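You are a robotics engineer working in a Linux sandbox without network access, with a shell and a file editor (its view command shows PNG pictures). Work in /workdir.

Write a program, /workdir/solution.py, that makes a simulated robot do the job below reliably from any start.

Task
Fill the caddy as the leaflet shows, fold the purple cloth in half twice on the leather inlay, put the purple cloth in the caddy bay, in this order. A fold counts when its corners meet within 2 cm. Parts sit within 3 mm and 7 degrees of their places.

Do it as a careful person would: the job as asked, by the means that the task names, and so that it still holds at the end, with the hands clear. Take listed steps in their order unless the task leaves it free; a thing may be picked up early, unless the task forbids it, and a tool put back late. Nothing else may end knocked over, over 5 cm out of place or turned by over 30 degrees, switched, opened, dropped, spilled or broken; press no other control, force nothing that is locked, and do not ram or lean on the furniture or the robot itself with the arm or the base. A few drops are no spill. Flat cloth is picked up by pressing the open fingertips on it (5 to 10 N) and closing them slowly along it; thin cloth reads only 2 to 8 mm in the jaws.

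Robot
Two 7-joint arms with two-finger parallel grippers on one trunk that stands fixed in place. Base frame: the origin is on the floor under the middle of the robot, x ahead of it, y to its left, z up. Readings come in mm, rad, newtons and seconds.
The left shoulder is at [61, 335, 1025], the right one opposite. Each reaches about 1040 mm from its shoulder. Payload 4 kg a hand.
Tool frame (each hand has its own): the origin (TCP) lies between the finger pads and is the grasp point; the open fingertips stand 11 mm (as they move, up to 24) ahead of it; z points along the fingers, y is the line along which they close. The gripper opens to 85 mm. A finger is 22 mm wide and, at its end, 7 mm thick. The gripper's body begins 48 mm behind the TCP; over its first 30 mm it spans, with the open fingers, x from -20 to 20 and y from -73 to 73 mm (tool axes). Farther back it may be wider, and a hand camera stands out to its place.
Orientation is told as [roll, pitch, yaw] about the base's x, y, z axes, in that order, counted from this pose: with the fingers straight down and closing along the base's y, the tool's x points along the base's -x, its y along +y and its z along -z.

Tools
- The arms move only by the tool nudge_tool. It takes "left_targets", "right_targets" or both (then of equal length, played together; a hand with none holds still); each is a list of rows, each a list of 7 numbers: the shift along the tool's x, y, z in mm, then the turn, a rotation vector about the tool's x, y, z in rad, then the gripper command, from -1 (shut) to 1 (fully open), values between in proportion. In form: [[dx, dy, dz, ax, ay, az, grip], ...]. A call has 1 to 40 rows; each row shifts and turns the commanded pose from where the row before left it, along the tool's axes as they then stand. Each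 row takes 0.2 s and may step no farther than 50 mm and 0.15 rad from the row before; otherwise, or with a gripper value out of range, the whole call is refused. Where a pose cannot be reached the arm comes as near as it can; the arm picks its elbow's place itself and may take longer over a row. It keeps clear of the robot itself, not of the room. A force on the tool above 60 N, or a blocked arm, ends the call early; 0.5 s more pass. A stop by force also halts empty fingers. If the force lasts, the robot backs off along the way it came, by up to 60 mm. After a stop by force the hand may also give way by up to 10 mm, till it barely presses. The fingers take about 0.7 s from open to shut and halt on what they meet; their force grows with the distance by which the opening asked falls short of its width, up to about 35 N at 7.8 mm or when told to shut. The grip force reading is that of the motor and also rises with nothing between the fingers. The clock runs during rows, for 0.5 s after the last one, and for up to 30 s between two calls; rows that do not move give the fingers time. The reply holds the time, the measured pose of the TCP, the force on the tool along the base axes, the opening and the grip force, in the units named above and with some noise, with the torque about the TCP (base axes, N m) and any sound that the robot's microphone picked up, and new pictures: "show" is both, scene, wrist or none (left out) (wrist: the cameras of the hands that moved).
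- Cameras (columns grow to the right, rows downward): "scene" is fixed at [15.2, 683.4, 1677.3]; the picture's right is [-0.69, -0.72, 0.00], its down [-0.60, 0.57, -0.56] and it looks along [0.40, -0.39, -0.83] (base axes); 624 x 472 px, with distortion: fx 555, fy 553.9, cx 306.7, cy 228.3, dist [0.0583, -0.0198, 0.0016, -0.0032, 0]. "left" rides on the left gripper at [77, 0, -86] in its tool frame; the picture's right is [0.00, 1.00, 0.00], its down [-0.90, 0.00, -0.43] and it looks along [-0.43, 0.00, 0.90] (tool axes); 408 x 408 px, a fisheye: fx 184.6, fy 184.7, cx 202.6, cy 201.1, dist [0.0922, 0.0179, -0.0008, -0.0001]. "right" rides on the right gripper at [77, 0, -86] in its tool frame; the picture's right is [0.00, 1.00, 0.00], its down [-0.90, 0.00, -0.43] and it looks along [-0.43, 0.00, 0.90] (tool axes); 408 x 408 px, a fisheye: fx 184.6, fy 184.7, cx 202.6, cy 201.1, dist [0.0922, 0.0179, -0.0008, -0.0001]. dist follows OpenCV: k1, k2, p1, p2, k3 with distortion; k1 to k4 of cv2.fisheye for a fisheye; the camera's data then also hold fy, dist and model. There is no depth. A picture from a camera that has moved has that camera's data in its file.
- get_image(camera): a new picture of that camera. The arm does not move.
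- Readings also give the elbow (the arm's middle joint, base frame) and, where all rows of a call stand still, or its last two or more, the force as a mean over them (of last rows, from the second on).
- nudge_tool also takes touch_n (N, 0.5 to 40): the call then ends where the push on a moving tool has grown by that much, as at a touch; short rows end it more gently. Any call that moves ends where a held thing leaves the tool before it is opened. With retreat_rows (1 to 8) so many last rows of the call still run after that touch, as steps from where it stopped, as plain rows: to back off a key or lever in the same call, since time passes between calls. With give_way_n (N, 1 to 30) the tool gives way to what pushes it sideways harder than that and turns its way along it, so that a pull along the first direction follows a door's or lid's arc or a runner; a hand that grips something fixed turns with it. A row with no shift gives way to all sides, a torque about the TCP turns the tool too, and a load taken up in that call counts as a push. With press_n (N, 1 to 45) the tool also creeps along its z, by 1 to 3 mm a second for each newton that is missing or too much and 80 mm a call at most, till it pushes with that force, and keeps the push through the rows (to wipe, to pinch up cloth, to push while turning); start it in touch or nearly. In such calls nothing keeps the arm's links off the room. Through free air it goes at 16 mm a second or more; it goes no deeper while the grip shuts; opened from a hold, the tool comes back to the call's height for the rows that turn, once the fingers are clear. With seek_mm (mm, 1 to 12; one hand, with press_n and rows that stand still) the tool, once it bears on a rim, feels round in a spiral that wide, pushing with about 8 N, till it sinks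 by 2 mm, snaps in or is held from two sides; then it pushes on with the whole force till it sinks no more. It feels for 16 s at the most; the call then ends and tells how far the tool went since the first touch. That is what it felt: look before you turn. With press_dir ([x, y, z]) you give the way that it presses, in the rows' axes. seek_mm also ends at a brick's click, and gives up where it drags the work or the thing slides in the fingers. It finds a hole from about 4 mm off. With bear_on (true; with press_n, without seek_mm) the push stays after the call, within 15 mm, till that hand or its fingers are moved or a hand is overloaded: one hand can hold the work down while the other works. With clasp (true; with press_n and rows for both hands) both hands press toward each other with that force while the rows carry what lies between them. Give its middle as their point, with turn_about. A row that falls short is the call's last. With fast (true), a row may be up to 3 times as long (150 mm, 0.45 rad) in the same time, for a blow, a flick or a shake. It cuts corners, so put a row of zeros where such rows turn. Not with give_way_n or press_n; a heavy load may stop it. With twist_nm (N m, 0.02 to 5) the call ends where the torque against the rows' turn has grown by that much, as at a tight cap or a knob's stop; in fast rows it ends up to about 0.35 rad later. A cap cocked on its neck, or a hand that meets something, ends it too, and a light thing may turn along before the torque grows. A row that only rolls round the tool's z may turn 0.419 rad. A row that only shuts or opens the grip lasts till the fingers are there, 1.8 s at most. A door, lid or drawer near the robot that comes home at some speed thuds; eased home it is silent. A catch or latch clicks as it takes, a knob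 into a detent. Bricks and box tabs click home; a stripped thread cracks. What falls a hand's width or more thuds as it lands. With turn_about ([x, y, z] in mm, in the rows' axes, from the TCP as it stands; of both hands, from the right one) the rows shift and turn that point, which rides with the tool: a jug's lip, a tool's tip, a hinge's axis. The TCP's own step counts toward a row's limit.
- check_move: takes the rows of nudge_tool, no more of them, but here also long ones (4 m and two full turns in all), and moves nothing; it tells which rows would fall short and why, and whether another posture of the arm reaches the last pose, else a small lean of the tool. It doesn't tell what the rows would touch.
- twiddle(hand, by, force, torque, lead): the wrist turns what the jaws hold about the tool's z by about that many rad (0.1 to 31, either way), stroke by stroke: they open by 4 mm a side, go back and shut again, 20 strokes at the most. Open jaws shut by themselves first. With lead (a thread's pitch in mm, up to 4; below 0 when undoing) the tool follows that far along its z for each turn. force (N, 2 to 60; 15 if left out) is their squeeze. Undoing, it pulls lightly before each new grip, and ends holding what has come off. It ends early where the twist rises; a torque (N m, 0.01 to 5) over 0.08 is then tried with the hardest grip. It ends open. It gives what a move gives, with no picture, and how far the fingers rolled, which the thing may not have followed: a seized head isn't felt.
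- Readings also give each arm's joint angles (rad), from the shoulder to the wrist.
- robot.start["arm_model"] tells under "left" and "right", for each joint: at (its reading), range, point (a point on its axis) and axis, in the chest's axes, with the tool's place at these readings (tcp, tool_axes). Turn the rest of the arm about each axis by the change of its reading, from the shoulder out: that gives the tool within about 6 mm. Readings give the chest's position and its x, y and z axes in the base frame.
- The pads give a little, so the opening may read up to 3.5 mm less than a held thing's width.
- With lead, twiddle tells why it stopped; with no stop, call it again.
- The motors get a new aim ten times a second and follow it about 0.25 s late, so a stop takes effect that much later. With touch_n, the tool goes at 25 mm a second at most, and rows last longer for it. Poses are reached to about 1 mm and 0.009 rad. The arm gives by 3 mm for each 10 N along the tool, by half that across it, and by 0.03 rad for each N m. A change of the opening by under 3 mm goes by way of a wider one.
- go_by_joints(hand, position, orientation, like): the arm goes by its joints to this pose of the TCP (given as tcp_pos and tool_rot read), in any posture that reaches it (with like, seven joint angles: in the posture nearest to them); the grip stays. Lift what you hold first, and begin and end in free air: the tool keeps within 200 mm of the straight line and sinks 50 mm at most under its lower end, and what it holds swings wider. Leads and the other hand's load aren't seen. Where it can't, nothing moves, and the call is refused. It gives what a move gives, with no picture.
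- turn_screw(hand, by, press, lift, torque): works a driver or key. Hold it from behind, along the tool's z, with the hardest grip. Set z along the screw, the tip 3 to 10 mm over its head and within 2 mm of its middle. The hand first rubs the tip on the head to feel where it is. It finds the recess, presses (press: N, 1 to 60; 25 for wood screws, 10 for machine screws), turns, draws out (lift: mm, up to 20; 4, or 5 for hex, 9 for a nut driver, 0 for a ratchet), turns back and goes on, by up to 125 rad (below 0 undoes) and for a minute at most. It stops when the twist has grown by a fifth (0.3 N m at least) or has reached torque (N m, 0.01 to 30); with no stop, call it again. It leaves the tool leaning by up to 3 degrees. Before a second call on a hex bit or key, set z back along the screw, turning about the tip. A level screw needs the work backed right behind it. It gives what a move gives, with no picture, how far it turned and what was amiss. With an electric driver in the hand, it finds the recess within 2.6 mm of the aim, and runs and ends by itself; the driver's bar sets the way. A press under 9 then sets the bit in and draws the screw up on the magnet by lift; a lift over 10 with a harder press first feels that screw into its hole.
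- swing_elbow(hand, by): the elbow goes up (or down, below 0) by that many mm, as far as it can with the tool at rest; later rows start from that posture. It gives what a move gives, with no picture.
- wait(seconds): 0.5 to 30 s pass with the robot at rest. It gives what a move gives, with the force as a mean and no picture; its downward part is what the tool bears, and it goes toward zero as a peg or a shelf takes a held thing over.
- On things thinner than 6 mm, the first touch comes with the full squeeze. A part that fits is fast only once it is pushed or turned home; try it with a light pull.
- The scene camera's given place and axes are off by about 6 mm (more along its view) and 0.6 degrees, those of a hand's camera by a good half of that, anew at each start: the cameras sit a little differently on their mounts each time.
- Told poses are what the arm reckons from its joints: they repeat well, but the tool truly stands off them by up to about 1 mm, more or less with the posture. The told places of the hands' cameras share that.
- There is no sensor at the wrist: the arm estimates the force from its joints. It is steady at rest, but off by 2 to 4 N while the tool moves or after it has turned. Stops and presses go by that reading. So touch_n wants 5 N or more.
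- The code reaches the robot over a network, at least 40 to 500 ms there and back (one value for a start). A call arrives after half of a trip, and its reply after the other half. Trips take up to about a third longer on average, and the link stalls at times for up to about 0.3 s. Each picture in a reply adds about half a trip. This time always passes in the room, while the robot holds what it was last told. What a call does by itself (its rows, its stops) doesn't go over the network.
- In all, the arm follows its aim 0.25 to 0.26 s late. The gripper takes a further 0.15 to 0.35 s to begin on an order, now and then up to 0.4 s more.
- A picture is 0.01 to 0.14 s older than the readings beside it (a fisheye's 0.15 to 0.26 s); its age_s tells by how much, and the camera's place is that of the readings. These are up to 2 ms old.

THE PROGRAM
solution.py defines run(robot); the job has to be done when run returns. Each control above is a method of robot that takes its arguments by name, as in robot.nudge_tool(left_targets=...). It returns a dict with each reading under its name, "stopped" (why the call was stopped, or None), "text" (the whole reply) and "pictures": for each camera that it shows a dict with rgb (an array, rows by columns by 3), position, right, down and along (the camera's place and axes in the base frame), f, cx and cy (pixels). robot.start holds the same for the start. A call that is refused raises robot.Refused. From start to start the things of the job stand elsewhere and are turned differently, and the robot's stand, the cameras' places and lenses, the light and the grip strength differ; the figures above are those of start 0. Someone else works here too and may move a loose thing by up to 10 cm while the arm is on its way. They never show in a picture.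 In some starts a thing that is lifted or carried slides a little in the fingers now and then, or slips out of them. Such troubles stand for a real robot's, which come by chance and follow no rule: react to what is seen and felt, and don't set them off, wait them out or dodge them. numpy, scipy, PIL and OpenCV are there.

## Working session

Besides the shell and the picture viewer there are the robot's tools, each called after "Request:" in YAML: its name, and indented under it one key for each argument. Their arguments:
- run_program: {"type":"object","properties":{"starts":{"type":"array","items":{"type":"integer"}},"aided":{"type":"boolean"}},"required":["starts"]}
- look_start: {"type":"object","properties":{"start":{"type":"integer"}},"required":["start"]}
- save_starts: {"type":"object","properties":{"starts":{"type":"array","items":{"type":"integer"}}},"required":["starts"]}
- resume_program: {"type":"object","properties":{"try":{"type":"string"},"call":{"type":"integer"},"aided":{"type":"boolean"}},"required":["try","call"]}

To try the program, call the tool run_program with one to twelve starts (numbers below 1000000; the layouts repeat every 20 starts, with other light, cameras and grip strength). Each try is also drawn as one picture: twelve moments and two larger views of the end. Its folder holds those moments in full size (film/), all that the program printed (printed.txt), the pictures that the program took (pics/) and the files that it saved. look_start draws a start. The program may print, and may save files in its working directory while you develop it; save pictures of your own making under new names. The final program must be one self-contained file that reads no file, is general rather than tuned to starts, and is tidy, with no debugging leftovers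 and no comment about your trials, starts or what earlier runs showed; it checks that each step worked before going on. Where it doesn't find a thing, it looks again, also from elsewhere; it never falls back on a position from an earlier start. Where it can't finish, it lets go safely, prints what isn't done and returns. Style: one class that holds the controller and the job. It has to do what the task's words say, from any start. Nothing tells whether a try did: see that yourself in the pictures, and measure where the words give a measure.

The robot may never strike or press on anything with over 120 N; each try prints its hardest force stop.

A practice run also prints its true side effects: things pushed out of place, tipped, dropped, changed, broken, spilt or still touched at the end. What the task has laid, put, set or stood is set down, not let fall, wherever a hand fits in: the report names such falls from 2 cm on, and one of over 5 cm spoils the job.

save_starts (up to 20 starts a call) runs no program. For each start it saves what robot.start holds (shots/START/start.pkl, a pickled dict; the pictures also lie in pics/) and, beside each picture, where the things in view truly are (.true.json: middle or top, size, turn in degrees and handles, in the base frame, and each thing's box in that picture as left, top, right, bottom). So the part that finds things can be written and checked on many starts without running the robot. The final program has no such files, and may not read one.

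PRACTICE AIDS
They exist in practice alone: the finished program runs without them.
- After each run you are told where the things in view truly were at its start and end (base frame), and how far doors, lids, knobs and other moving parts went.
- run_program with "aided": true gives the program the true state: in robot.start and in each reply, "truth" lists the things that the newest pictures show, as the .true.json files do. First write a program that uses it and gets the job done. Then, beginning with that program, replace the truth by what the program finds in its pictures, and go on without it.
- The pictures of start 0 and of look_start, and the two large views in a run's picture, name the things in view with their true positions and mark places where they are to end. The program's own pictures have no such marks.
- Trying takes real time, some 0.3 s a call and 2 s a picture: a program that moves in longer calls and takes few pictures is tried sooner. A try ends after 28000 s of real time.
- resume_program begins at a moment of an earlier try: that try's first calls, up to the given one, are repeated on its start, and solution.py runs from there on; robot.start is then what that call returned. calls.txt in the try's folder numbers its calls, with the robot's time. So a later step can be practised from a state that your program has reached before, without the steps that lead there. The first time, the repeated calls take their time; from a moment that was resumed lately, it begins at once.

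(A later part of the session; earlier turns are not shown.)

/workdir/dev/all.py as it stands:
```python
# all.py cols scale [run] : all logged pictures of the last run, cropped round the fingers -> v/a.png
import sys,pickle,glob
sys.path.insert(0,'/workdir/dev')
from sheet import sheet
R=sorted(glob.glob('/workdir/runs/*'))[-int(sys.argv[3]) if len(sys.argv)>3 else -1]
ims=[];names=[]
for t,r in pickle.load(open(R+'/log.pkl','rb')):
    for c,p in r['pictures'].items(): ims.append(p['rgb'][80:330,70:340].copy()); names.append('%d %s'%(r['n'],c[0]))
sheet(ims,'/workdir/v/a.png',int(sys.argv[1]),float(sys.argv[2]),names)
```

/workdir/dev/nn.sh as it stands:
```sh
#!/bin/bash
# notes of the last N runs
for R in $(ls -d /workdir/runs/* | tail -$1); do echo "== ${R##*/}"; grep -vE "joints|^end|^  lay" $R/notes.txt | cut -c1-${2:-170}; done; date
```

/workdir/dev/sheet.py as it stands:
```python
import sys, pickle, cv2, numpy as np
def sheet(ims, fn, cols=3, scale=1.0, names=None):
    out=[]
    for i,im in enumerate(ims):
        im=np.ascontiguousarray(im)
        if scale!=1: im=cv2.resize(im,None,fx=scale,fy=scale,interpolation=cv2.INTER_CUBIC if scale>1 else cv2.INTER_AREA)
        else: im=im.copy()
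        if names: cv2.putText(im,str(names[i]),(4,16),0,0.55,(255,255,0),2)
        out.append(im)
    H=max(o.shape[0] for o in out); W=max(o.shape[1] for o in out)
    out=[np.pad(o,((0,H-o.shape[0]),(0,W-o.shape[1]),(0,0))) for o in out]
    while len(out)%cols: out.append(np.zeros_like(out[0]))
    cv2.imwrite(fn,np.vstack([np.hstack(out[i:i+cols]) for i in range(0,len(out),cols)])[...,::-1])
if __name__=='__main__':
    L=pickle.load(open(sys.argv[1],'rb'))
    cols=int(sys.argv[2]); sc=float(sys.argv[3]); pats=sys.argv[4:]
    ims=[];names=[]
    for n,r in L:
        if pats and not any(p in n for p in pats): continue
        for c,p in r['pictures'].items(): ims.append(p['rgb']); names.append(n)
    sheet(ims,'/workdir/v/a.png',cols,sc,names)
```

Request:
resume_program:
  try: "040_start152"
  call: 192
  aided: true

```text
start 152: the program ran to its end; ended at 481 s after 26 calls; force stops 0; side effects: none; picture: runs/068_start152/film.png
truly, at the start (base frame, mm): silver dip jar middle [344.0, 19.0, 766.0], turned -78.0 degrees; polish bottle middle [434.0, -270.0, 780.0], turned -139.0 degrees; rinse bottle middle [335.0, -274.0, 777.0], turned 49.0 degrees; rouge stick middle [345.0, -133.0, 773.0], turned -102.0 degrees; swab tube middle [592.0, -123.0, 772.0], turned 78.0 degrees; wax stick middle [577.0, 53.0, 770.0], turned -25.0 degrees; dusting brush middle [447.0, -137.0, 780.0], turned 149.0 degrees; purple cloth middle [434.0, 98.0, 740.0], its own corners [[315.0, 236.0, 741.0], [295.0, -12.0, 741.0], [546.0, -36.0, 741.0], [566.0, 213.0, 742.0]], 100% lying open; leather inlay top [420.0, 130.0, 740.0], turned -90.0 degrees; caddy bay top [358.0, 420.0, 745.0], turned -90.0 degrees; grey goods tray middle [415.0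, -145.0, 745.0], turned -90.0 degrees; caddy middle [415.0, 420.0, 754.0], turned -90.0 degrees; silver care set leaflet middle [738.0, 167.0, 873.0], turned -96.0 degrees
truly, at the end (base frame, mm): silver dip jar middle [539.0, 480.0, 770.0], turned -73.0 degrees; polish bottle middle [541.0, 417.0, 785.0], turned -177.0 degrees; rinse bottle middle [540.0, 357.0, 782.0], turned 27.0 degrees; rouge stick middle [482.0, 487.0, 774.0], turned -84.0 degrees; swab tube middle [480.0, 439.0, 777.0], turned 27.0 degrees; wax stick middle [481.0, 393.0, 775.0], turned -4.0 degrees; dusting brush middle [480.0, 352.0, 781.0], turned -144.0 degrees; purple cloth middle [445.0, 147.0, 747.0], its own corners [[398.0, 216.0, 744.0], [395.0, 204.0, 741.0], [404.0, 215.0, 741.0], [394.0, 214.0, 741.0]], 26% lying open; leather inlay top [420.0, 130.0, 740.0], turned -90.0 degrees; caddy bay top [358.0, 420.0, 745.0], turned -90.0 degrees; caddy middle [415.0, 420.0, 754.0], turned -90.0 degrees; grey goods tray middle [415.0, -145.0, 745.0], turned -90.0 degrees; silver care set leaflet middle [738.0, 167.0, 873.0], turned -96.0 degrees
```

```bash
cd /workdir && dev/nn.sh 1; python dev/all.py 5 1.2
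```

```text
== 068_start152
   start 199 w 44.3 44.3 c0321 along [-126 -124  125  124] across [ 5 14 14 10] z [2 1 1 1] spread 251
   pinch 205 w 4.0 1.4 c0321 along [-113 -106  107  109] across [10 16 14 11] z [2 1 1 2] spread 222
   hang 207 w 2.5 1.4 c0321 along [-26 -23   7  13] across [14  8 21 21] z [33 35 27 28] spread 41
   laid 209 w 2.5 1.4 c0321 along [-106 -104 -107  -94] across [17 13 23 15] z [4 1 1 1] spread 16
cloth 218 size [128 137] SPREAD 14 (c3 c0 c1 c2) along [-1 -4  9 -4] across [-4  0 -1  6] z [1 4 1 1]
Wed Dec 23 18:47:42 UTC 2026
```

View /workdir/v/a.png

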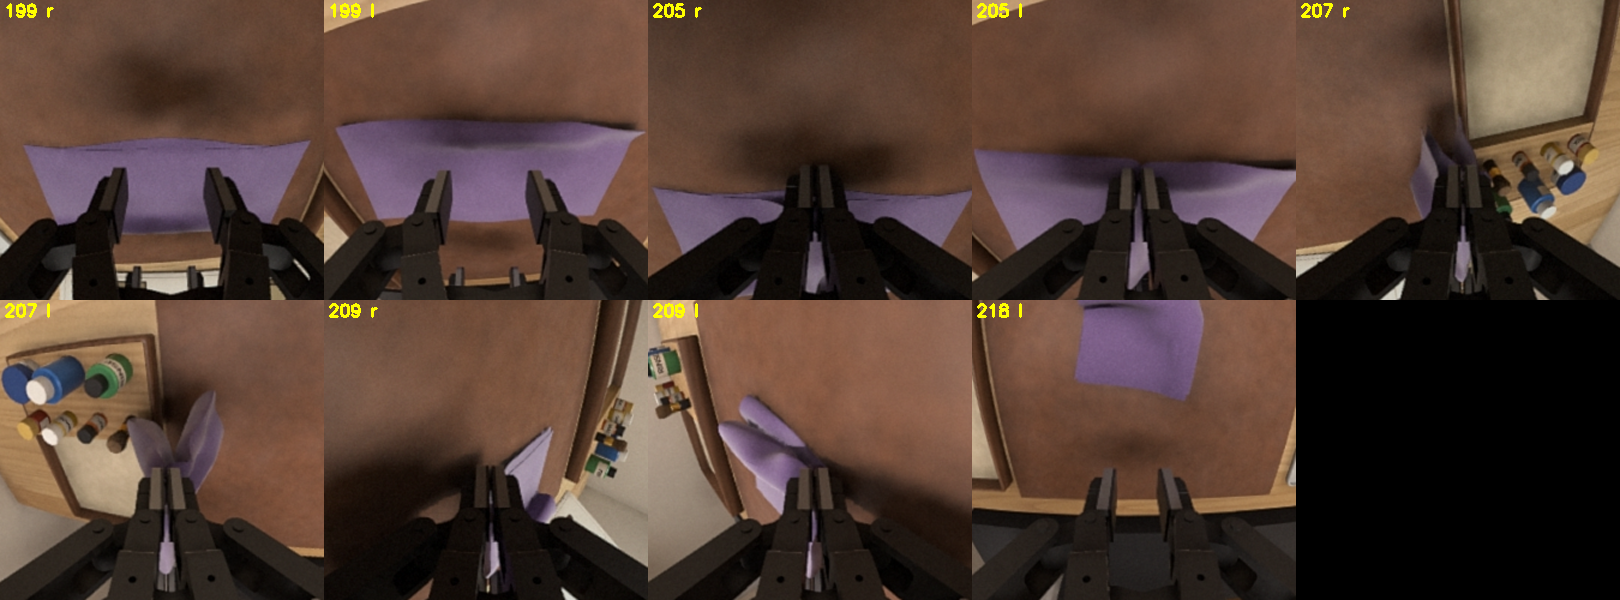

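```bash
cd /workdir && cat mk.sh && cat dev/m22.py && cat dev/wrap.py && cat dev/nn.sh && wc -l src/*.py
```

```text
#!/bin/bash
# mk.sh [devmain [run call]...]
cd /workdir; if [ -n "$1" ]; then cat src/[a-z]_*.py dev/wrap.py dev/$1.py > solution.py; else cat src/[a-z]_*.py > solution.py; fi
if [ -n "$2" ]; then shift; python - "$@" >> solution.py <<'P'
import sys,pickle,base64,os
a=sys.argv[1:]; S=[]
for r,n in zip(a[::2],a[1::2]):
    S.append((base64.b64encode(pickle.load(open('runs/'+r+'/snap.pkl','rb'))[int(n)]),int(n)))
print('\nSTATE=%r'%S)
P
fi
python -c "import ast;ast.parse(open('solution.py').read())"; python -m pyflakes solution.py 2>/dev/null | head
AIM,SH,W,IN_L,IN_R,FP,LEAN=1.3,1,44,12,-6,9,{"left":10,"right":0}
def pinch_points(cloth,fold):
    corners = cloth.corners[(cloth.corners @ toward(cloth_axis(cloth, fold.start[2]) + 90)).argsort()]
    side=corners[:2][(corners[:2]@toward(fold.start[2])).argsort()]
    axes=yawed(azimuth(side[1]-side[0])-AIM); middle=side.mean(0)+SH*axes[:,0]+62*axes[:,1]
    border = (cloth.border - middle) @ axes
    across = border[abs(border[:, 0]) < 22, 1]
    return {hand: middle + (across[s * across > 0].mean() - s * inset) * axes[:, 1] for hand, s, inset in zip(HANDS, (1, -1), fold.insets)}
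def main(j):
    fold=FOLDS[1]._replace(openings=(W,W),insets=(IN_L,IN_R))
    def show(tag):
        j.move({h:[j.aim[h]] for h in HANDS},show='wrist')
        C=tcorners()[[0,3,2,1]]; D=(C-ftips(j)['right']*[1,1,0]-[0,0,740])@yawed(azimuth(ftips(j)['left']-ftips(j)['right'])-90)
        say('  ',tag,j.robot.n,'w',j.width('left'),j.width('right'),'c0321 along',D[:,0].round().astype(int),'across',D[:,1].round().astype(int),'z',D[:,2].astype(int),'spread %.0f'%spread(C))
    pick,G=j.plan_pinch(fold); j.hover(fold,pick,G); lay=j.plan_lay(fold,pick,G); show('start')
    P={h:j.grip_poses(h,G[h]._replace(lean=LEAN[h]),pick,W)[0] for h in HANDS}
    j.move({h:[g] for h,g in P.items()},step=15,rest=1); j.settle(P)
    RUB0(j,dict.fromkeys(HANDS,0),FP); show('pinch')
    pick,half=j.pinched_line(fold,ftips(j))
    G={h:g._replace(across=np.sign(g.across)*(half-0.5)) for h,g in G.items()}
    j.move(j.grip_paths(G,j.lift_spots(pick,lay)),step=15,rest=2); show('hang')
    j.move(j.grip_paths(G,lay[1:]),step=15); show('laid')
    j.set_jaws(HANDS,24)
    slant = np.sin(np.radians(lay[-1, 4])) * toward(lay[-1, 3])
    for ahead, up in ((32, 25), (52, 70)):
        spot = lay[-1] + [*(ahead * slant + up * UP), 0, -up * lay[-1, 4] / 250]
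        j.leave({hand: poses[0] for hand, poses in j.grip_paths(G, spot).items()}, step=12)
    j.withdraw(); j.look_at_cloth(0.75 * lay[-1] + 0.25 * lay[0])

# ======== development wrapper
import pickle, traceback, inspect
np.set_printoptions(suppress=True, precision=1, linewidth=250)
NOTES=open('notes.txt','w'); LOG=[]; T={}; JOB=[None]; SNAP={}; STATE=None; N0=0
def freeze(j):
    d={k:v for k,v in j.__dict__.items() if k not in('robot','reply','leaflet_points')}
    d['seen']={PARTS.index(p):tuple(v) for p,v in j.seen.items()}; d['waiting']=[PARTS.index(p) for p in j.waiting]
    d['held']=j.held and (PARTS.index(j.held.part),*j.held[1:])
    d['cloth']=j.cloth and tuple(j.cloth)
    return pickle.dumps(d)
def thaw(j,b):
    import base64
    d=pickle.loads(base64.b64decode(b)); d.pop('leaflet_points',None)
    d['seen']={PARTS[i]:Sighting(*v) for i,v in d.get('seen',{}).items()}; d['waiting']=[PARTS[i] for i in d.get('waiting',[])]
    d['held']=d.get('held') and Hold(PARTS[d['held'][0]],*d['held'][1:])
    d['cloth']=d.get('cloth') and Outline(*d['cloth'])
    j.__dict__.update(d)
    if j.leaflet is not None: j.leaflet_points=leaflet_points(j.leaflet)
    for h in HANDS: j.aim[h]=j.pose(h)
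def say(*a): print(*a, file=NOTES, flush=True)
def tfoot(n): return np.array(T[n]['centre'][:2]+[T[n]['foot_top_z'][0]],float)
class Spy:
    def __init__(s,r): s.r=r; s.start=r.start; s.Refused=r.Refused; s.n=0; s.far=0; s.farn=0; s.was=set(); s.note(r.start,'start')
    def note(s,rep,name):
        j=JOB[0]; held=j.held.part.name if j and j.held else None
        for t in rep.get('truth',[]):
            o=T.get(t['name'])
            if o and 'centre' in t and t['name']!=held and t['name'] not in s.was and 'cloth' not in t['name'] and norm(np.array(t['centre'])-o['centre'])>3: say('   MOVED',s.n,rep['t'],t['name'],o['centre'],t['centre'],o.get('yaw'),t.get('yaw'),'tilt',t.get('tilt'),'tcp',rep['left_tcp_pos'])
            T[t['name']]=t
            if t['name']!=held: s.was.discard(t['name'])
        if held: s.was.add(held)
        if rep.get('pictures') and name!='start':
            st=[f.function for f in inspect.stack()[2:7]]
            r={k:v for k,v in rep.items() if k!='truth'}; r['T']=dict(T); r['n']=s.n; r['held']=held
            LOG.append(('/'.join(x for x in st if x not in('look','f','<listcomp>','g'))[:40],r))
    def __getattr__(s,name):
        def f(**k):
            j=JOB[0]
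            if j: SNAP[s.n]=freeze(j)
            s.n+=1
            rep=getattr(s.r,name)(**k)
            if name!='check_move':
                if (rep['stopped'] and 'touch_n' not in k) or ('out of reach' in rep['text'] and name!='swing_elbow'): say('   STOP',s.n,rep['t'],name,(rep['stopped'] or rep['text'][-300:])[:200],rep['left_tcp_pos'])
                if name=='go_by_joints': say('   joints',k['hand'],s.n,rep[k['hand']+'_joint angles'])
                for l in rep['text'].split('\n'):
                    if 'sound' in l or 'heard' in l: say('   SOUND',s.n,l[:150])
                s.note(rep,name)
                if j and j.inlay is not None and rep['left_elbow'][1]-j.inlay[1]>s.far: s.far=rep['left_elbow'][1]-j.inlay[1]; s.farn=s.n
            return rep
        return f
def spy(name,after):
    old=getattr(CaddyJob,name)
    def g(self,*a,**k):
        try: out=old(self,*a,**k)
        except Trouble as e: say('   TROUBLE in',name,self.robot.n,e); raise
        try: after(self,out,*a,**k)
        except Exception as e: say('   (spy',name,repr(e),')')
        return out
    setattr(CaddyJob,name,g)
def _scan(j,o,**k): say('scan',j.robot.n,' '.join('%s %.2f%s e%.0f'%(p.name[:3],s.score,'L'*int(s.axis[2]<.5),norm((middle_of(p,s)-T[p.name]['centre'])[:2]) if p.name in T else -1) for p,s in j.seen.items()))
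def _grasp(j,o,p):
    s=j.seen[p]; say(p.name[:6],j.robot.n,'t%.0f'%j.reply['t'],'score %.2f %.1f'%(s.score,s.contrast),'err',(middle_of(p,s)-T[p.name]['centre']) if p.name in T else '','pose',j.aim['left'][3:5],'hold',np.array(j.held[1:]),'w',j.width('left'),'q',np.array(j.reply['left_joint angles'])[[2,4,5,6]])
spy('scan',_scan); spy('grasp',_grasp)
spy('survey',lambda j,o:say('survey',j.robot.n,j.inlay,j.leaflet,j.caddy,np.round(j.mount*[1,1,1,10,10,10,100],1)))
spy('insert',lambda j,o:say('      in',o,j.robot.n,j.aim['left'][3:5],j.caddy))
spy('set_down',lambda j,o:say('      set down',j.robot.n,j.aim['left']))
spy('find_holes',lambda j,o,v:say('   find_holes',j.robot.n,j.caddy))
def run(robot):
    j=JOB[0]=CaddyJob(Spy(robot))
    if STATE:
        import base64
        j.which=int(np.argmin([norm(pickle.loads(base64.b64decode(b))['aim']['left'][:3]-robot.start['left_tcp_pos']) for b,n in STATE])); w=j.which
        thaw(j,STATE[w][0]); j.robot.n=STATE[w][1]; j.which=w
    try: main(j)
    except Exception: say(traceback.format_exc()); print(traceback.format_exc()[-600:])
    say('end',j.robot.n,j.reply['t'],'elbow',j.robot.far,j.robot.farn)
    st={k:v for k,v in j.__dict__.items() if k not in('robot','reply','seen','waiting','held','cloth')}
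    SNAP[j.robot.n]=freeze(j); pickle.dump(SNAP,open('snap.pkl','wb')); pickle.dump(st,open('state.pkl','wb')); pickle.dump(LOG,open('log.pkl','wb'))

def tcorners(): return np.array(T['purple cloth']['own_corners'])
def spread(C): return max(norm(a-b) for a in C for b in C)
def pairs(C): return np.array([norm(C[i]-C[k]) for i in range(4) for k in range(i)])
def ftips(j): return {h:(j.pose(h)[:3]+tip_length(0)*tool_axes(j.pose(h))[:,2]) for h in HANDS}
def cstate(j):
    C=tcorners(); o=j.cloth
    if norm(C[0]-C[3])>150 and norm(C[0]-C[1])>150: return 'flat %s'%C.mean(0)[:2]
    if norm(C[0]-C[1])>150:
        D=C@yawed(azimuth(C[0]+C[3]-C[1]-C[2])-90); return 'strip top-bottom L %s R %s len %.0f at %s'%((D[3]-D[0]).round().astype(int),(D[2]-D[1]).round().astype(int),norm(C[3]-C[2]),C.mean(0)[:2].round())
    C=C[np.argsort([1,2,3,0])] if 0 else C[[3,0,1,2]]
    D=(C-C.mean(0))@yawed(cloth_axis(o,-95)); return 'SPREAD %.0f (c3 c0 c1 c2) along %s across %s z %s'%(spread(C),D[:,0].round().astype(int),D[:,1].round().astype(int),(C[:,2]-740).astype(int))
spy('look_at_cloth',lambda j,o,*a:say('cloth',j.robot.n,'size',cloth_size(o,cloth_axis(o,0)).round().astype(int),cstate(j)))
spy('plan_lay',lambda j,o,*a:say('  lay',j.robot.n,o[0,[0,1,3]],'lean',[g.lean for g in a[2].values()],'half %.0f'%a[2]['left'].across))
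RUB0=CaddyJob.rub
def _rub(j,o,op,f):
    if f>6: say('  rub',j.robot.n,'w',[j.width(h) for h in op])
spy('rub',_rub)
def _pm(j,o,ahead,aside,*a,**k):
    way=cloth_axis(j.cloth,-95); B=(j.cloth.border-j.cloth.corners.mean(0))@yawed(way)-[ahead,aside,0]; y=B[abs(B[:,0])<12,1]
    say('  pinch_middle',o,ahead,aside,a,'edges %.1f %.1f'%(y[y>0].mean(),y[y<0].mean()))
spy('pinch_middle',_pm)
def peek(j,tag,m,way,hands=('left',)):
    j.move({h:[j.aim[h]] for h in hands},show='wrist'); C=tcorners()
    say('  ',tag,'w',[j.width(h) for h in hands],((C-np.r_[m[:2],740])@yawed(way)).round().astype(int).tolist(),'spread %.0f'%spread(C))
def pk(j,tag,hands=HANDS):
    j.move({h:[j.aim[h]] for h in hands},show='wrist'); C=tcorners(); t=ftips(j)
    way=azimuth(t['left']-t['right'])-90; D=(C-t['right'])@yawed(way)
    say('  pk',tag,j.robot.n,'w',j.width('left'),j.width('right'),'along',D[:,0].round().astype(int),'across',D[:,1].round().astype(int),'z',(C[:,2]-740).astype(int))
#!/bin/bash
# notes of the last N runs
for R in $(ls -d /workdir/runs/* | tail -$1); do echo "== ${R##*/}"; grep -vE "joints|^end|^  lay" $R/notes.txt | cut -c1-${2:-170}; done; date
   89 src/a_head.py
  111 src/b_geom.py
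  225 src/c_view.py
  111 src/c_wparts.py
   48 src/c_xcloth.py
  145 src/d_ctl.py
  283 src/e_parts.py
  228 src/f_cloth.py
 1240 total
```

```bash
cd /workdir && cat src/a_head.py src/c_xcloth.py src/f_cloth.py
```

```text
"""Fills the silver care caddy, folds the cloth twice and puts it in the caddy's bay.

Lengths are in mm and angles in degrees. A pose is [x, y, z, heading, tilt, roll]: the TCP, the way
that the hand camera stands out, how far the camera is raised, and the roll about the heading.
"""
from collections import namedtuple
from functools import cached_property
from itertools import product
from types import SimpleNamespace

import cv2
import numpy as np
from scipy.optimize import least_squares, minimize
from scipy.spatial.transform import Rotation

HANDS = ('left', 'right')
UP = np.array([0.0, 0.0, 1.0])
CORNERS = np.array([(-1.0, -1, 0), (1, -1, 0), (1, 1, 0), (-1, 1, 0)])

# Robot
UPPER_ARM, FOREARM, HAND_LENGTH, FULL_OPENING = 421.0, 314.0, 309.5, 85.0
EASY_JOINTS = [-0.3, 0.5, -0.6, 1.6, 0.3, 1.15, -0.5]
HOME = {'left': np.array([430.0, 330, 1060, 0, 10, 0]), 'right': np.array([400.0, -520, 1060, 0, 10, 0])}
FINGERS_DOWN = np.diag([1.0, -1.0, -1.0])
CAMERA_PLACE = np.array([77.0, 0.0, -87.0])
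CAMERA_TURN = Rotation.from_euler('xyz', [-25.47, 0, 90], degrees=True).as_matrix()

# Things of the job
TABLE_Z, CLEAR_Z = 740.0, 870.0  # with its TCP at CLEAR_Z a hand passes over every part
WORK_MIDDLE, WORK_HALF = np.array([520.0, 150.0, TABLE_Z]), np.array([340.0, 560.0])
INLAY_SIDE, CLOTH_SIDE = 370.0, 250.0
SIDE_ROOM = 480.0  # the left wrist goes no farther than this to the left of the inlay's middle
LEAFLET_WIDTH, LEAFLET_HEIGHT, LEAFLET_LEAN = 420.0, 265.0, 135.0
CADDY_SIZE, CADDY_HEIGHT, HOLE_DEPTH = np.array([312.0, 194.0]), 27.5, 23.0
BAY_MIDDLE, BAY_SIZE = np.array([-56.5, 0.0]), np.array([182.0, 187.0])

# Each colour ranges from a pale tone to a deep one: redness, blueness and lightness, as in View.tone_of.
# Glossy black takes its hue from what it mirrors.
COLOURS = {
    'white': ((0.0, 0.0, 0.5), (0.1, -0.12, -0.3)), 'black': ((0.05, -0.08, -0.7), (0.1, -0.16, -1.7)),
    'green': ((-0.17, -0.32, -0.4), (-0.45, -0.58, -1.3)), 'blue': ((-0.12, 0.24, -0.4), (-0.3, 0.48, -1.2)),
    'ochre': ((0.25, -0.58, -0.35), (0.3, -1.15, -0.95)), 'yellow': ((0.1, -0.44, 0.25), (0.24, -0.68, -0.55)),
    'brown': ((0.24, -0.3, -0.3), (0.3, -0.45, -1.3)), 'orange': ((0.45, -0.38, -0.4), (0.68, -0.95, -1.0)),
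    'red': ((0.56, -0.14, -0.7), (1.05, -0.45, -1.35)), 'glossy': ((0.2, -0.1, -1.25), (0.2, -0.1, -1.7)),
    'brass': ((0.42, -0.4, -0.4), (0.25, -0.9, -0.6))}
TONE_SPREADS = np.array([(0.2, 0.3, 0.2) if name == 'glossy' else (0.08, 0.1, 0.25) for name in COLOURS], np.float32)
ROOM_HUE = np.array([0.2, -0.25])  # redness and blueness of the whole workplace, without a colour cast
CLOTH_GLOW = (0.05, 0.38, 0.0)  # what the cloth adds to the tone of a side that is lit from it

# A part is a stack of cylinders (from, to, radius, colour); its hole is (x, y, radius) on the caddy.
# The parts are listed as the leaflet has them: first the three large ones, then the four small ones.
Part = namedtuple('Part', 'name width height grip_at hole bands')
PARTS = (
    Part('silver dip jar', 48, 50, 46, (123.8, 59.5, 24.2), ((0, 37, 23.7, 'white'), (37, 48.5, 23.7, 'blue'))),
    Part('rinse bottle', 32, 74, 52, (125.8, -61.5, 16.3),
         ((0, 58, 15.7, 'green'), (58, 60, 13.7, 'green'), (60, 74, 8.75, 'black'))),
    Part('polish bottle', 38, 80, 58, (125.8, -3.0, 19.3),
         ((0, 64, 18.5, 'blue'), (64, 66.5, 14.8, 'blue'), (66.5, 79, 11.75, 'white'))),
    Part('rouge stick', 27, 58, 50, (66.1, 65.4, 13.85), ((0, 41, 13, 'red'), (41, 57, 13.1, 'yellow'))),
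    Part('wax stick', 19, 60, 50, (66.1, -26.8, 9.9), ((0, 46, 9.2, 'orange'), (46, 59, 9.1, 'black'))),
    Part('swab tube', 23, 64, 52, (66.1, 17.8, 11.85), ((0, 51, 11.1, 'ochre'), (51, 63, 11.1, 'white'))),
    Part('dusting brush', 19, 72, 60, (66.1, -68.5, 7.8),
         ((0, 38, 6.75, 'glossy'), (38, 51, 7.6, 'brass'), (51, 58, 7.6, 'brown'), (58, 69.5, 8.6, 'brown'))),
)
LABEL_DEPTH = 22.0  # a label may cover so much of the upper end of a part's body

# In a fold both hands pinch the cloth on its middle line, lift it until it hangs double and lay it down along
# a path of (ahead, up, roll). The roll lets the layers leave the fingers with little bend, so that they end level.
# start: where both arms lay it easily, and what is ahead; the left hand is on the left of that way.
# cameras: 1 for outward. insets and openings: at the left and the right hand's pinch.
# size: of the folded cloth, along the way and across it.
Fold = namedtuple('Fold', 'start cameras insets openings size path')
FOLDS = (
    Fold((340, 200, 0), -1, (9, 9), (44, 44), (CLOTH_SIDE / 2, CLOTH_SIDE),
         ((0, 125, 0), (0, 122, 0), (10, 115, 0), (60, 92, 0), (100, 65, 0), (135, 32, 0), (160, 12, 0), (170, 5, 0))),
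    Fold((445, 290, -95), 1, (18, 11), (52, 52), (CLOTH_SIDE / 2, CLOTH_SIDE / 2),
         ((0, 135, 15), (0, 122, 15), (20, 108, 20), (70, 90, 35), (115, 63, 50), (145, 32, 50), (170, 13, 50),
          (185, 5, 50))),
)
CARRY_GRIPS = ((10, 7), (10, 0), (10, -7), (10, 3), (10, -3), (10, 10))
Grip = namedtuple('Grip', 'across camera lean')  # a hand's place on the middle line, and how it stands there
Sighting = namedtuple('Sighting', 'foot axis score contrast')
Outline = namedtuple('Outline', 'corners border area')  # the cloth from above; its corners go anticlockwise
# How the left hand holds a part when that is upright: its tilt, and its TCP from the part's foot.
Hold = namedtuple('Hold', 'part tilt ahead up')


class Trouble(Exception):
    """A step did not work out."""


# ---------------------------------------------------------------- the cloth

def find_cloth(view, middle, z):
    """The outline of the largest purple patch at the height z, or None without one."""
    grid = level_grid(np.r_[middle[:2], z], 320, 1.0)
    purple = (np.nan_to_num(seen_at([view], 'purple', grid)) > 0.5).astype(np.uint8)
    patches, _ = cv2.findContours(cv2.morphologyEx(purple, cv2.MORPH_OPEN, np.ones((3, 3))),
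                                  cv2.RETR_EXTERNAL, cv2.CHAIN_APPROX_NONE)
    patch = max(patches, key=cv2.contourArea, default=None)
    if patch is None or cv2.contourArea(patch) < 2500:
        return None
    border = grid[patch[:, 0, 1], patch[:, 0, 0]]
    yaw = cv2.minAreaRect(border[:, :2].astype(np.float32))[2]
    outward = border @ yawed(yaw) @ CORNERS.T
    weights = np.exp((outward - outward.max(0)) / 1.5)
    return Outline((weights / weights.sum(0)).T @ border, border, cv2.contourArea(patch))


def cloth_axis(cloth, near):
    """The direction of the cloth's sides that is nearest to an azimuth."""
    sides = cloth.corners - np.roll(cloth.corners, 1, 0)
    direction = azimuth((norm(sides)[:, None] ** 2 * toward(4 * azimuth(sides))).sum(0)) / 4
    return near + wrap(direction - near, 90)


def cloth_size(cloth, direction):
    """Its extent along a direction and across it."""
    return np.ptp(cloth.border @ yawed(direction), axis=0)[:2]


def pinch_points(cloth, fold):
    """Each hand's point on the line through the middles of the cloth's left and right side."""
    corners = cloth.corners[(cloth.corners @ toward(cloth_axis(cloth, fold.start[2]) + 90)).argsort()]
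    right, left = corners[:2].mean(0), corners[2:].mean(0)
    middle, axes = (left + right) / 2, yawed(azimuth(left - right) - 90)
    border = (cloth.border - middle) @ axes
    across = border[abs(border[:, 0]) < 22, 1]
    return {hand: middle + (across[side * across > 0].mean() - side * inset) * axes[:, 1]
            for hand, side, inset in zip(HANDS, (1, -1), fold.insets)}


def has_moved(cloth, view):
    """Whether the picture shows purple outside the part of the outline that is near the camera."""
    border = cloth.border[norm(cloth.border - view.place) < 220]
    outside = border + 12 * unit(border - cloth.corners.mean(0))
    return np.sum(seen_at([view], 'purple', outside) > 0.5) > 30

    # ------------------------------------------------------------ folding the cloth

    def look_at_cloth(self, near=None, z=TABLE_Z + 3):
        """Measures the cloth from straight above; without a guess of its place, from high over the inlay first."""
        for _ in range(4):
            middle, height = (self.inlay[:3], 1000) if near is None else (near[:3], 900)
            self.cloth = find_cloth(self.look(camera_over(middle, height, [0, 0, 0])), middle, z)
            near = self.cloth and self.cloth.corners.mean(0)
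            if self.cloth and height == 900 and norm((near - middle)[:2]) < 25:
                return self.cloth
        raise Trouble('the cloth is not in sight')

    def grip_poses(self, hand, grip, spots, opening=0.0):
        """A hand's poses while the middle of the pinched line is at the spots [x, y, z, way, roll]."""
        spots = np.atleast_2d(spots)
        points = spots[:, :3] + grip.across * toward(spots[:, 3] + 90)
        outward = grip.camera * np.sign(grip.across)
        headings = spots[:, 3] + 90 * outward
        headings += self.facing(hand, points[0], headings[0]) - headings[0]
        return tips_at(points, np.c_[headings, 0 * headings - grip.lean * grip.camera, spots[:, 4] * outward], opening)

    def grip_paths(self, grips, spots):
        return {hand: self.grip_poses(hand, grip, spots) for hand, grip in grips.items()}

    def lay_spots(self, fold, half, change=(0, 0, 0)):
        """The spots of a fold's path, as near to its start as they can be with all of the cloth on the inlay."""
        path = np.array(fold.path, float)
        start = np.insert(np.add(fold.start, change), 2, TABLE_Z + 1).astype(float)
        covered = placed(start, list(product(path[-1, 0] * np.array([0.2, 1.1]), (-half - 20, half + 20), [0])))
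        covered = (covered - self.inlay[:3]) @ yawed(self.inlay[3])
        over = np.clip(covered, 5 - INLAY_SIDE / 2, INLAY_SIDE / 2 - 5) - covered
        start[:2] += (yawed(self.inlay[3]) @ (over.max(0) + over.min(0)))[:2]
        return np.c_[placed(start, path[:, [0, 0, 1]] * [1, 0, 1]), np.full(len(path), start[3]), path[:, 2]]

    def lift_spots(self, pick, lay):
        """The spots from the pinch straight up and over to the start of the path."""
        return np.vstack([pick + [0, 0, 12, 0, 0], np.linspace(np.r_[pick[:2], lay[0, 2], pick[3:]], lay[0], 4)])

    def pinched_line(self, fold, points):
        """The spot halfway between the hands' points, and how far from it they are."""
        line = (points['left'] - points['right'])[:2]
        way = fold.start[2] + wrap(azimuth(line) - 90 - fold.start[2])
        return np.r_[(points['left'] + points['right'])[:2] / 2, TABLE_Z + 4, way, 0], norm(line) / 2

    def plan_pinch(self, fold):
        """The spot where the cloth is pinched, and each hand's grip, leaning outward no more than its reach asks."""
        pick, half = self.pinched_line(fold, pinch_points(self.cloth, fold))
        spots, grips = self.lift_spots(pick, self.lay_spots(fold, half)), {}
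        for hand, side in zip(HANDS, (1, -1)):
            for lean in range(10, 36, 5):
                grips[hand] = Grip(side * half, fold.cameras, lean)
                if norm(wrist_of(self.grip_poses(hand, grips[hand], spots)) - self.shoulder[hand]).max() < 690:
                    break
        return pick, grips

    def plan_lay(self, fold, pick, grips):
        """A path for the fold that both arms can follow from where they are."""
        obstacles = self.obstacles(None)
        for change in sorted(product((0, -30, 30, 60), (0, -30, 30, -60), (0, -8, 8, -16)), key=lambda c: norm(np.multiply(c, [1, 1, 3]))):
            lay = self.lay_spots(fold, abs(grips['left'].across), change)
            paths = self.grip_paths(grips, np.vstack([pick, self.lift_spots(pick, lay)[1:], lay[1:]]))
            if min(hand_clearance(path, 24, obstacles).min() for path in paths.values()) > 5 and self.in_reach(paths):
                return lay
        raise Trouble('the arms cannot lay the cloth down together')

    def rub(self, openings, force):
        """Presses the fingertips on the cloth and slides them slowly to these openings."""
        for _ in range(3):
            count = max(1, int(min(abs(self.opening[hand] - last) for hand, last in openings.items()) / 3.7))
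            shares = np.r_[np.zeros(5), np.linspace(0, 1, count + 1)]
            paths = {hand: [np.r_[self.aim[hand], self.opening[hand] * (1 - share) + last * share] for share in shares]
                     for hand, last in openings.items()}
            if self.move(paths, rest=3, press_n=force):
                return
            self.opening.update({hand: self.width(hand) for hand in openings})

    def leave(self, goals, step=20):
        """Takes open hands off the cloth, also where a call ends early because the cloth has left the fingers."""
        return any(self.move({hand: [goal] for hand, goal in goals.items()}, step=step) for _ in range(3))

    def lift_hands(self, hands, by):
        self.leave({hand: raised(self.aim[hand], by) for hand in hands})

    def withdraw(self):
        """Takes both hands up and apart, and the right one out of the way."""
        apart = 60 * unit((self.aim['left'] - self.aim['right'])[:3] * [1, 1, 0])
        self.move({hand: [np.r_[self.aim[hand][:2] + side * apart[:2], CLEAR_Z + 30, self.aim[hand][3:5], 0]]
                   for hand, side in zip(HANDS, (1, -1))})
        pose = self.aim['right']
        self.go('right', np.r_[min(pose[0], 400), self.inlay[1] - 330, pose[2] + 40, pose[3:]])
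        self.ease_arm('right', HOME['right'])

    def hover(self, fold, pick, grips):
        """Brings the hands to a little above their pinches; the right one comes in low, under the left arm."""
        near = self.grip_paths(grips, pick + [0, 0, 45, 0, 0])
        left, right = (np.r_[near[hand][0], opening] for hand, opening in zip(HANDS, fold.openings))
        apart = np.r_[25 * toward(pick[3] + 90), 0, 0, 0, 0]
        self.travel('left', np.r_[(left + apart)[:2], CLEAR_Z, left[3:]])
        self.travel('right', np.r_[min(right[0], 400), self.inlay[1] - 330, CLEAR_Z, right[3:]])
        self.lift_elbow('right')
        self.go('right', np.r_[(right[:2] + self.aim['right'][:2]) / 2, right[2:]], right - apart)
        if not self.move(near):
            raise Trouble('the hands do not get to the cloth')

    def has_cloth(self, hands, least=1.0, most=8.0):
        return all(least <= self.width(hand) < most for hand in hands)

    def pinch(self, fold, pick, grips):
        """Pinches the cloth with both hands; tells whether it sits flat in both."""
        openings = dict(zip(HANDS, fold.openings))
        goals = {hand: self.grip_poses(hand, grips[hand], pick, openings[hand])[0] for hand in HANDS}
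        self.move({hand: [goal] for hand, goal in goals.items()}, step=15, rest=1)
        self.settle(goals)
        self.rub(dict.fromkeys(HANDS, 0), 9)
        if self.has_cloth(HANDS):
            return True
        self.rub({hand: opening + 10 for hand, opening in openings.items()}, 4)
        self.lift_hands(HANDS, 50)
        return False

    def lay(self, fold, grips, lay):
        """Lifts the pinched cloth, lays it down double and lets go."""
        tips = {hand: self.pose(hand)[:3] + tip_length(0) * tool_axes(self.pose(hand))[:, 2] for hand in HANDS}
        pick, half = self.pinched_line(fold, tips)
        grips = {hand: grip._replace(across=np.sign(grip.across) * (half - 0.5)) for hand, grip in grips.items()}
        for spots, rest in ((self.lift_spots(pick, lay), 2), (lay[1:], 0)):
            if not self.move(self.grip_paths(grips, spots), step=15, rest=rest) or not self.has_cloth(HANDS, 0.3):
                raise Trouble('the cloth was not laid down')
        self.set_jaws(HANDS, 24)
        slant = np.sin(np.radians(lay[-1, 4])) * toward(lay[-1, 3])
        for ahead, up in ((32, 25), (52, 70)):
            spot = lay[-1] + [*(ahead * slant + up * UP), 0, -up * lay[-1, 4] / 250]
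            self.leave({hand: poses[0] for hand, poses in self.grip_paths(grips, spot).items()}, step=12)

    def check_size(self, size, way):
        if abs(cloth_size(self.cloth, cloth_axis(self.cloth, way)) - size).max() > 30:
            raise Trouble('the cloth does not lie folded in half')

    def fold_cloth(self, fold):
        for _ in range(5):
            pick, grips = self.plan_pinch(fold)
            self.hover(fold, pick, grips)
            lay = self.plan_lay(fold, pick, grips)
            if not has_moved(self.cloth, self.look()) and self.pinch(fold, pick, grips):
                break
            self.withdraw()
            self.look_at_cloth(pick)
        else:
            raise Trouble('the fingers do not get hold of the cloth')
        self.lay(fold, grips, lay)
        self.withdraw()
        self.look_at_cloth(0.75 * lay[-1] + 0.25 * lay[0])
        self.check_size(fold.size, lay[-1, 3])

    # ------------------------------------------------------------ the cloth into the bay

    def lies_in_bay(self):
        return (abs(((self.cloth.border - self.caddy[:3]) @ yawed(self.caddy[3]))[:, :2] - BAY_MIDDLE) < BAY_SIZE / 2).all()

    def pinch_middle(self, ahead, aside, opening=80, force=9):
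        """Pinches the folded cloth near its middle; tells whether the jaws have shut on all of its layers."""
        way = cloth_axis(self.cloth, FOLDS[-1].start[2])
        point = placed(np.r_[self.cloth.corners.mean(0)[:2], TABLE_Z + 8, way], [ahead, aside, 0])
        goal = tips_at(point, [way, 0, 0], opening)
        self.travel('left', np.r_[raised(goal, 60), opening])
        if has_moved(self.cloth, self.look()):
            return False
        self.go('left', goal, step=15, rest=1)
        self.settle({'left': goal})
        self.rub({'left': 0}, force)
        if self.has_cloth(['left'], most=7):
            return True
        self.spread_out()
        return False

    def spread_out(self):
        """Lets go of the cloth so that the opening fingers smooth the pinch out of it."""
        self.rub({'left': 80}, 5)
        self.lift_hands(['left'], 100)

    def carry_cloth(self, ahead, aside):
        heading = self.aim['left'][3]
        heading += wrap(self.caddy[3] - heading, 90)
        bay = placed(self.caddy, [*BAY_MIDDLE, -HOLE_DEPTH])
        goal = tips_at(placed(np.r_[bay, heading], [ahead, aside, 11]), [heading, 0, 0])
        self.lift_hands(['left'], 130)
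        self.go('left', np.r_[goal[:2], self.aim['left'][2], goal[3:]], step=20, rest=2)
        self.go('left', goal, step=12)
        self.spread_out()

    def stow_cloth(self):
        self.find_holes(self.look(camera_over(placed(self.caddy, [20, 0, 0]), CLEAR_Z + 30, [0, 15, 0])))
        for ahead, aside in CARRY_GRIPS:
            if self.pinch_middle(ahead, aside):
                self.carry_cloth(ahead, aside)
            self.look_at_cloth(self.aim['left'], TABLE_Z + 6)
            if self.lies_in_bay():
                return self.check_size(FOLDS[-1].size, 0)
        raise Trouble('the cloth is not in the bay')

    # ------------------------------------------------------------ the whole job

    def let_go(self):
        """Sets down what the hands still hold and takes them up."""
        holding = [hand for hand in HANDS if self.opening[hand] == 0]
        if holding:
            self.move({hand: [raised(self.aim[hand], TABLE_Z + 25 - self.aim[hand][2])] for hand in holding},
                      step=10, touch_n=6)
            self.set_jaws(holding, min(FULL_OPENING, 25 + max(map(self.width, holding))))
        self.move({hand: [raised(self.aim[hand], max(0, CLEAR_Z + 30 - self.aim[hand][2]))] for hand in HANDS}, step=25)

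    def work(self):
        steps = [('find the inlay and the caddy', self.survey), ('fill the caddy', self.fill_caddy),
                 ('find the cloth', self.look_at_cloth), ('fold the cloth once', lambda: self.fold_cloth(FOLDS[0])),
                 ('fold it again', lambda: self.fold_cloth(FOLDS[1])), ('put it in the bay', self.stow_cloth)]
        try:
            while steps:
                steps[0][1]()
                del steps[0]
            print('The caddy is filled and the folded cloth lies in its bay.')
        except (Trouble, self.robot.Refused) as trouble:
            print(f"Stopped: {trouble}. Not done: {'; '.join(name for name, _ in steps)}.")
        self.let_go()


def run(robot):
    CaddyJob(robot).work()
```

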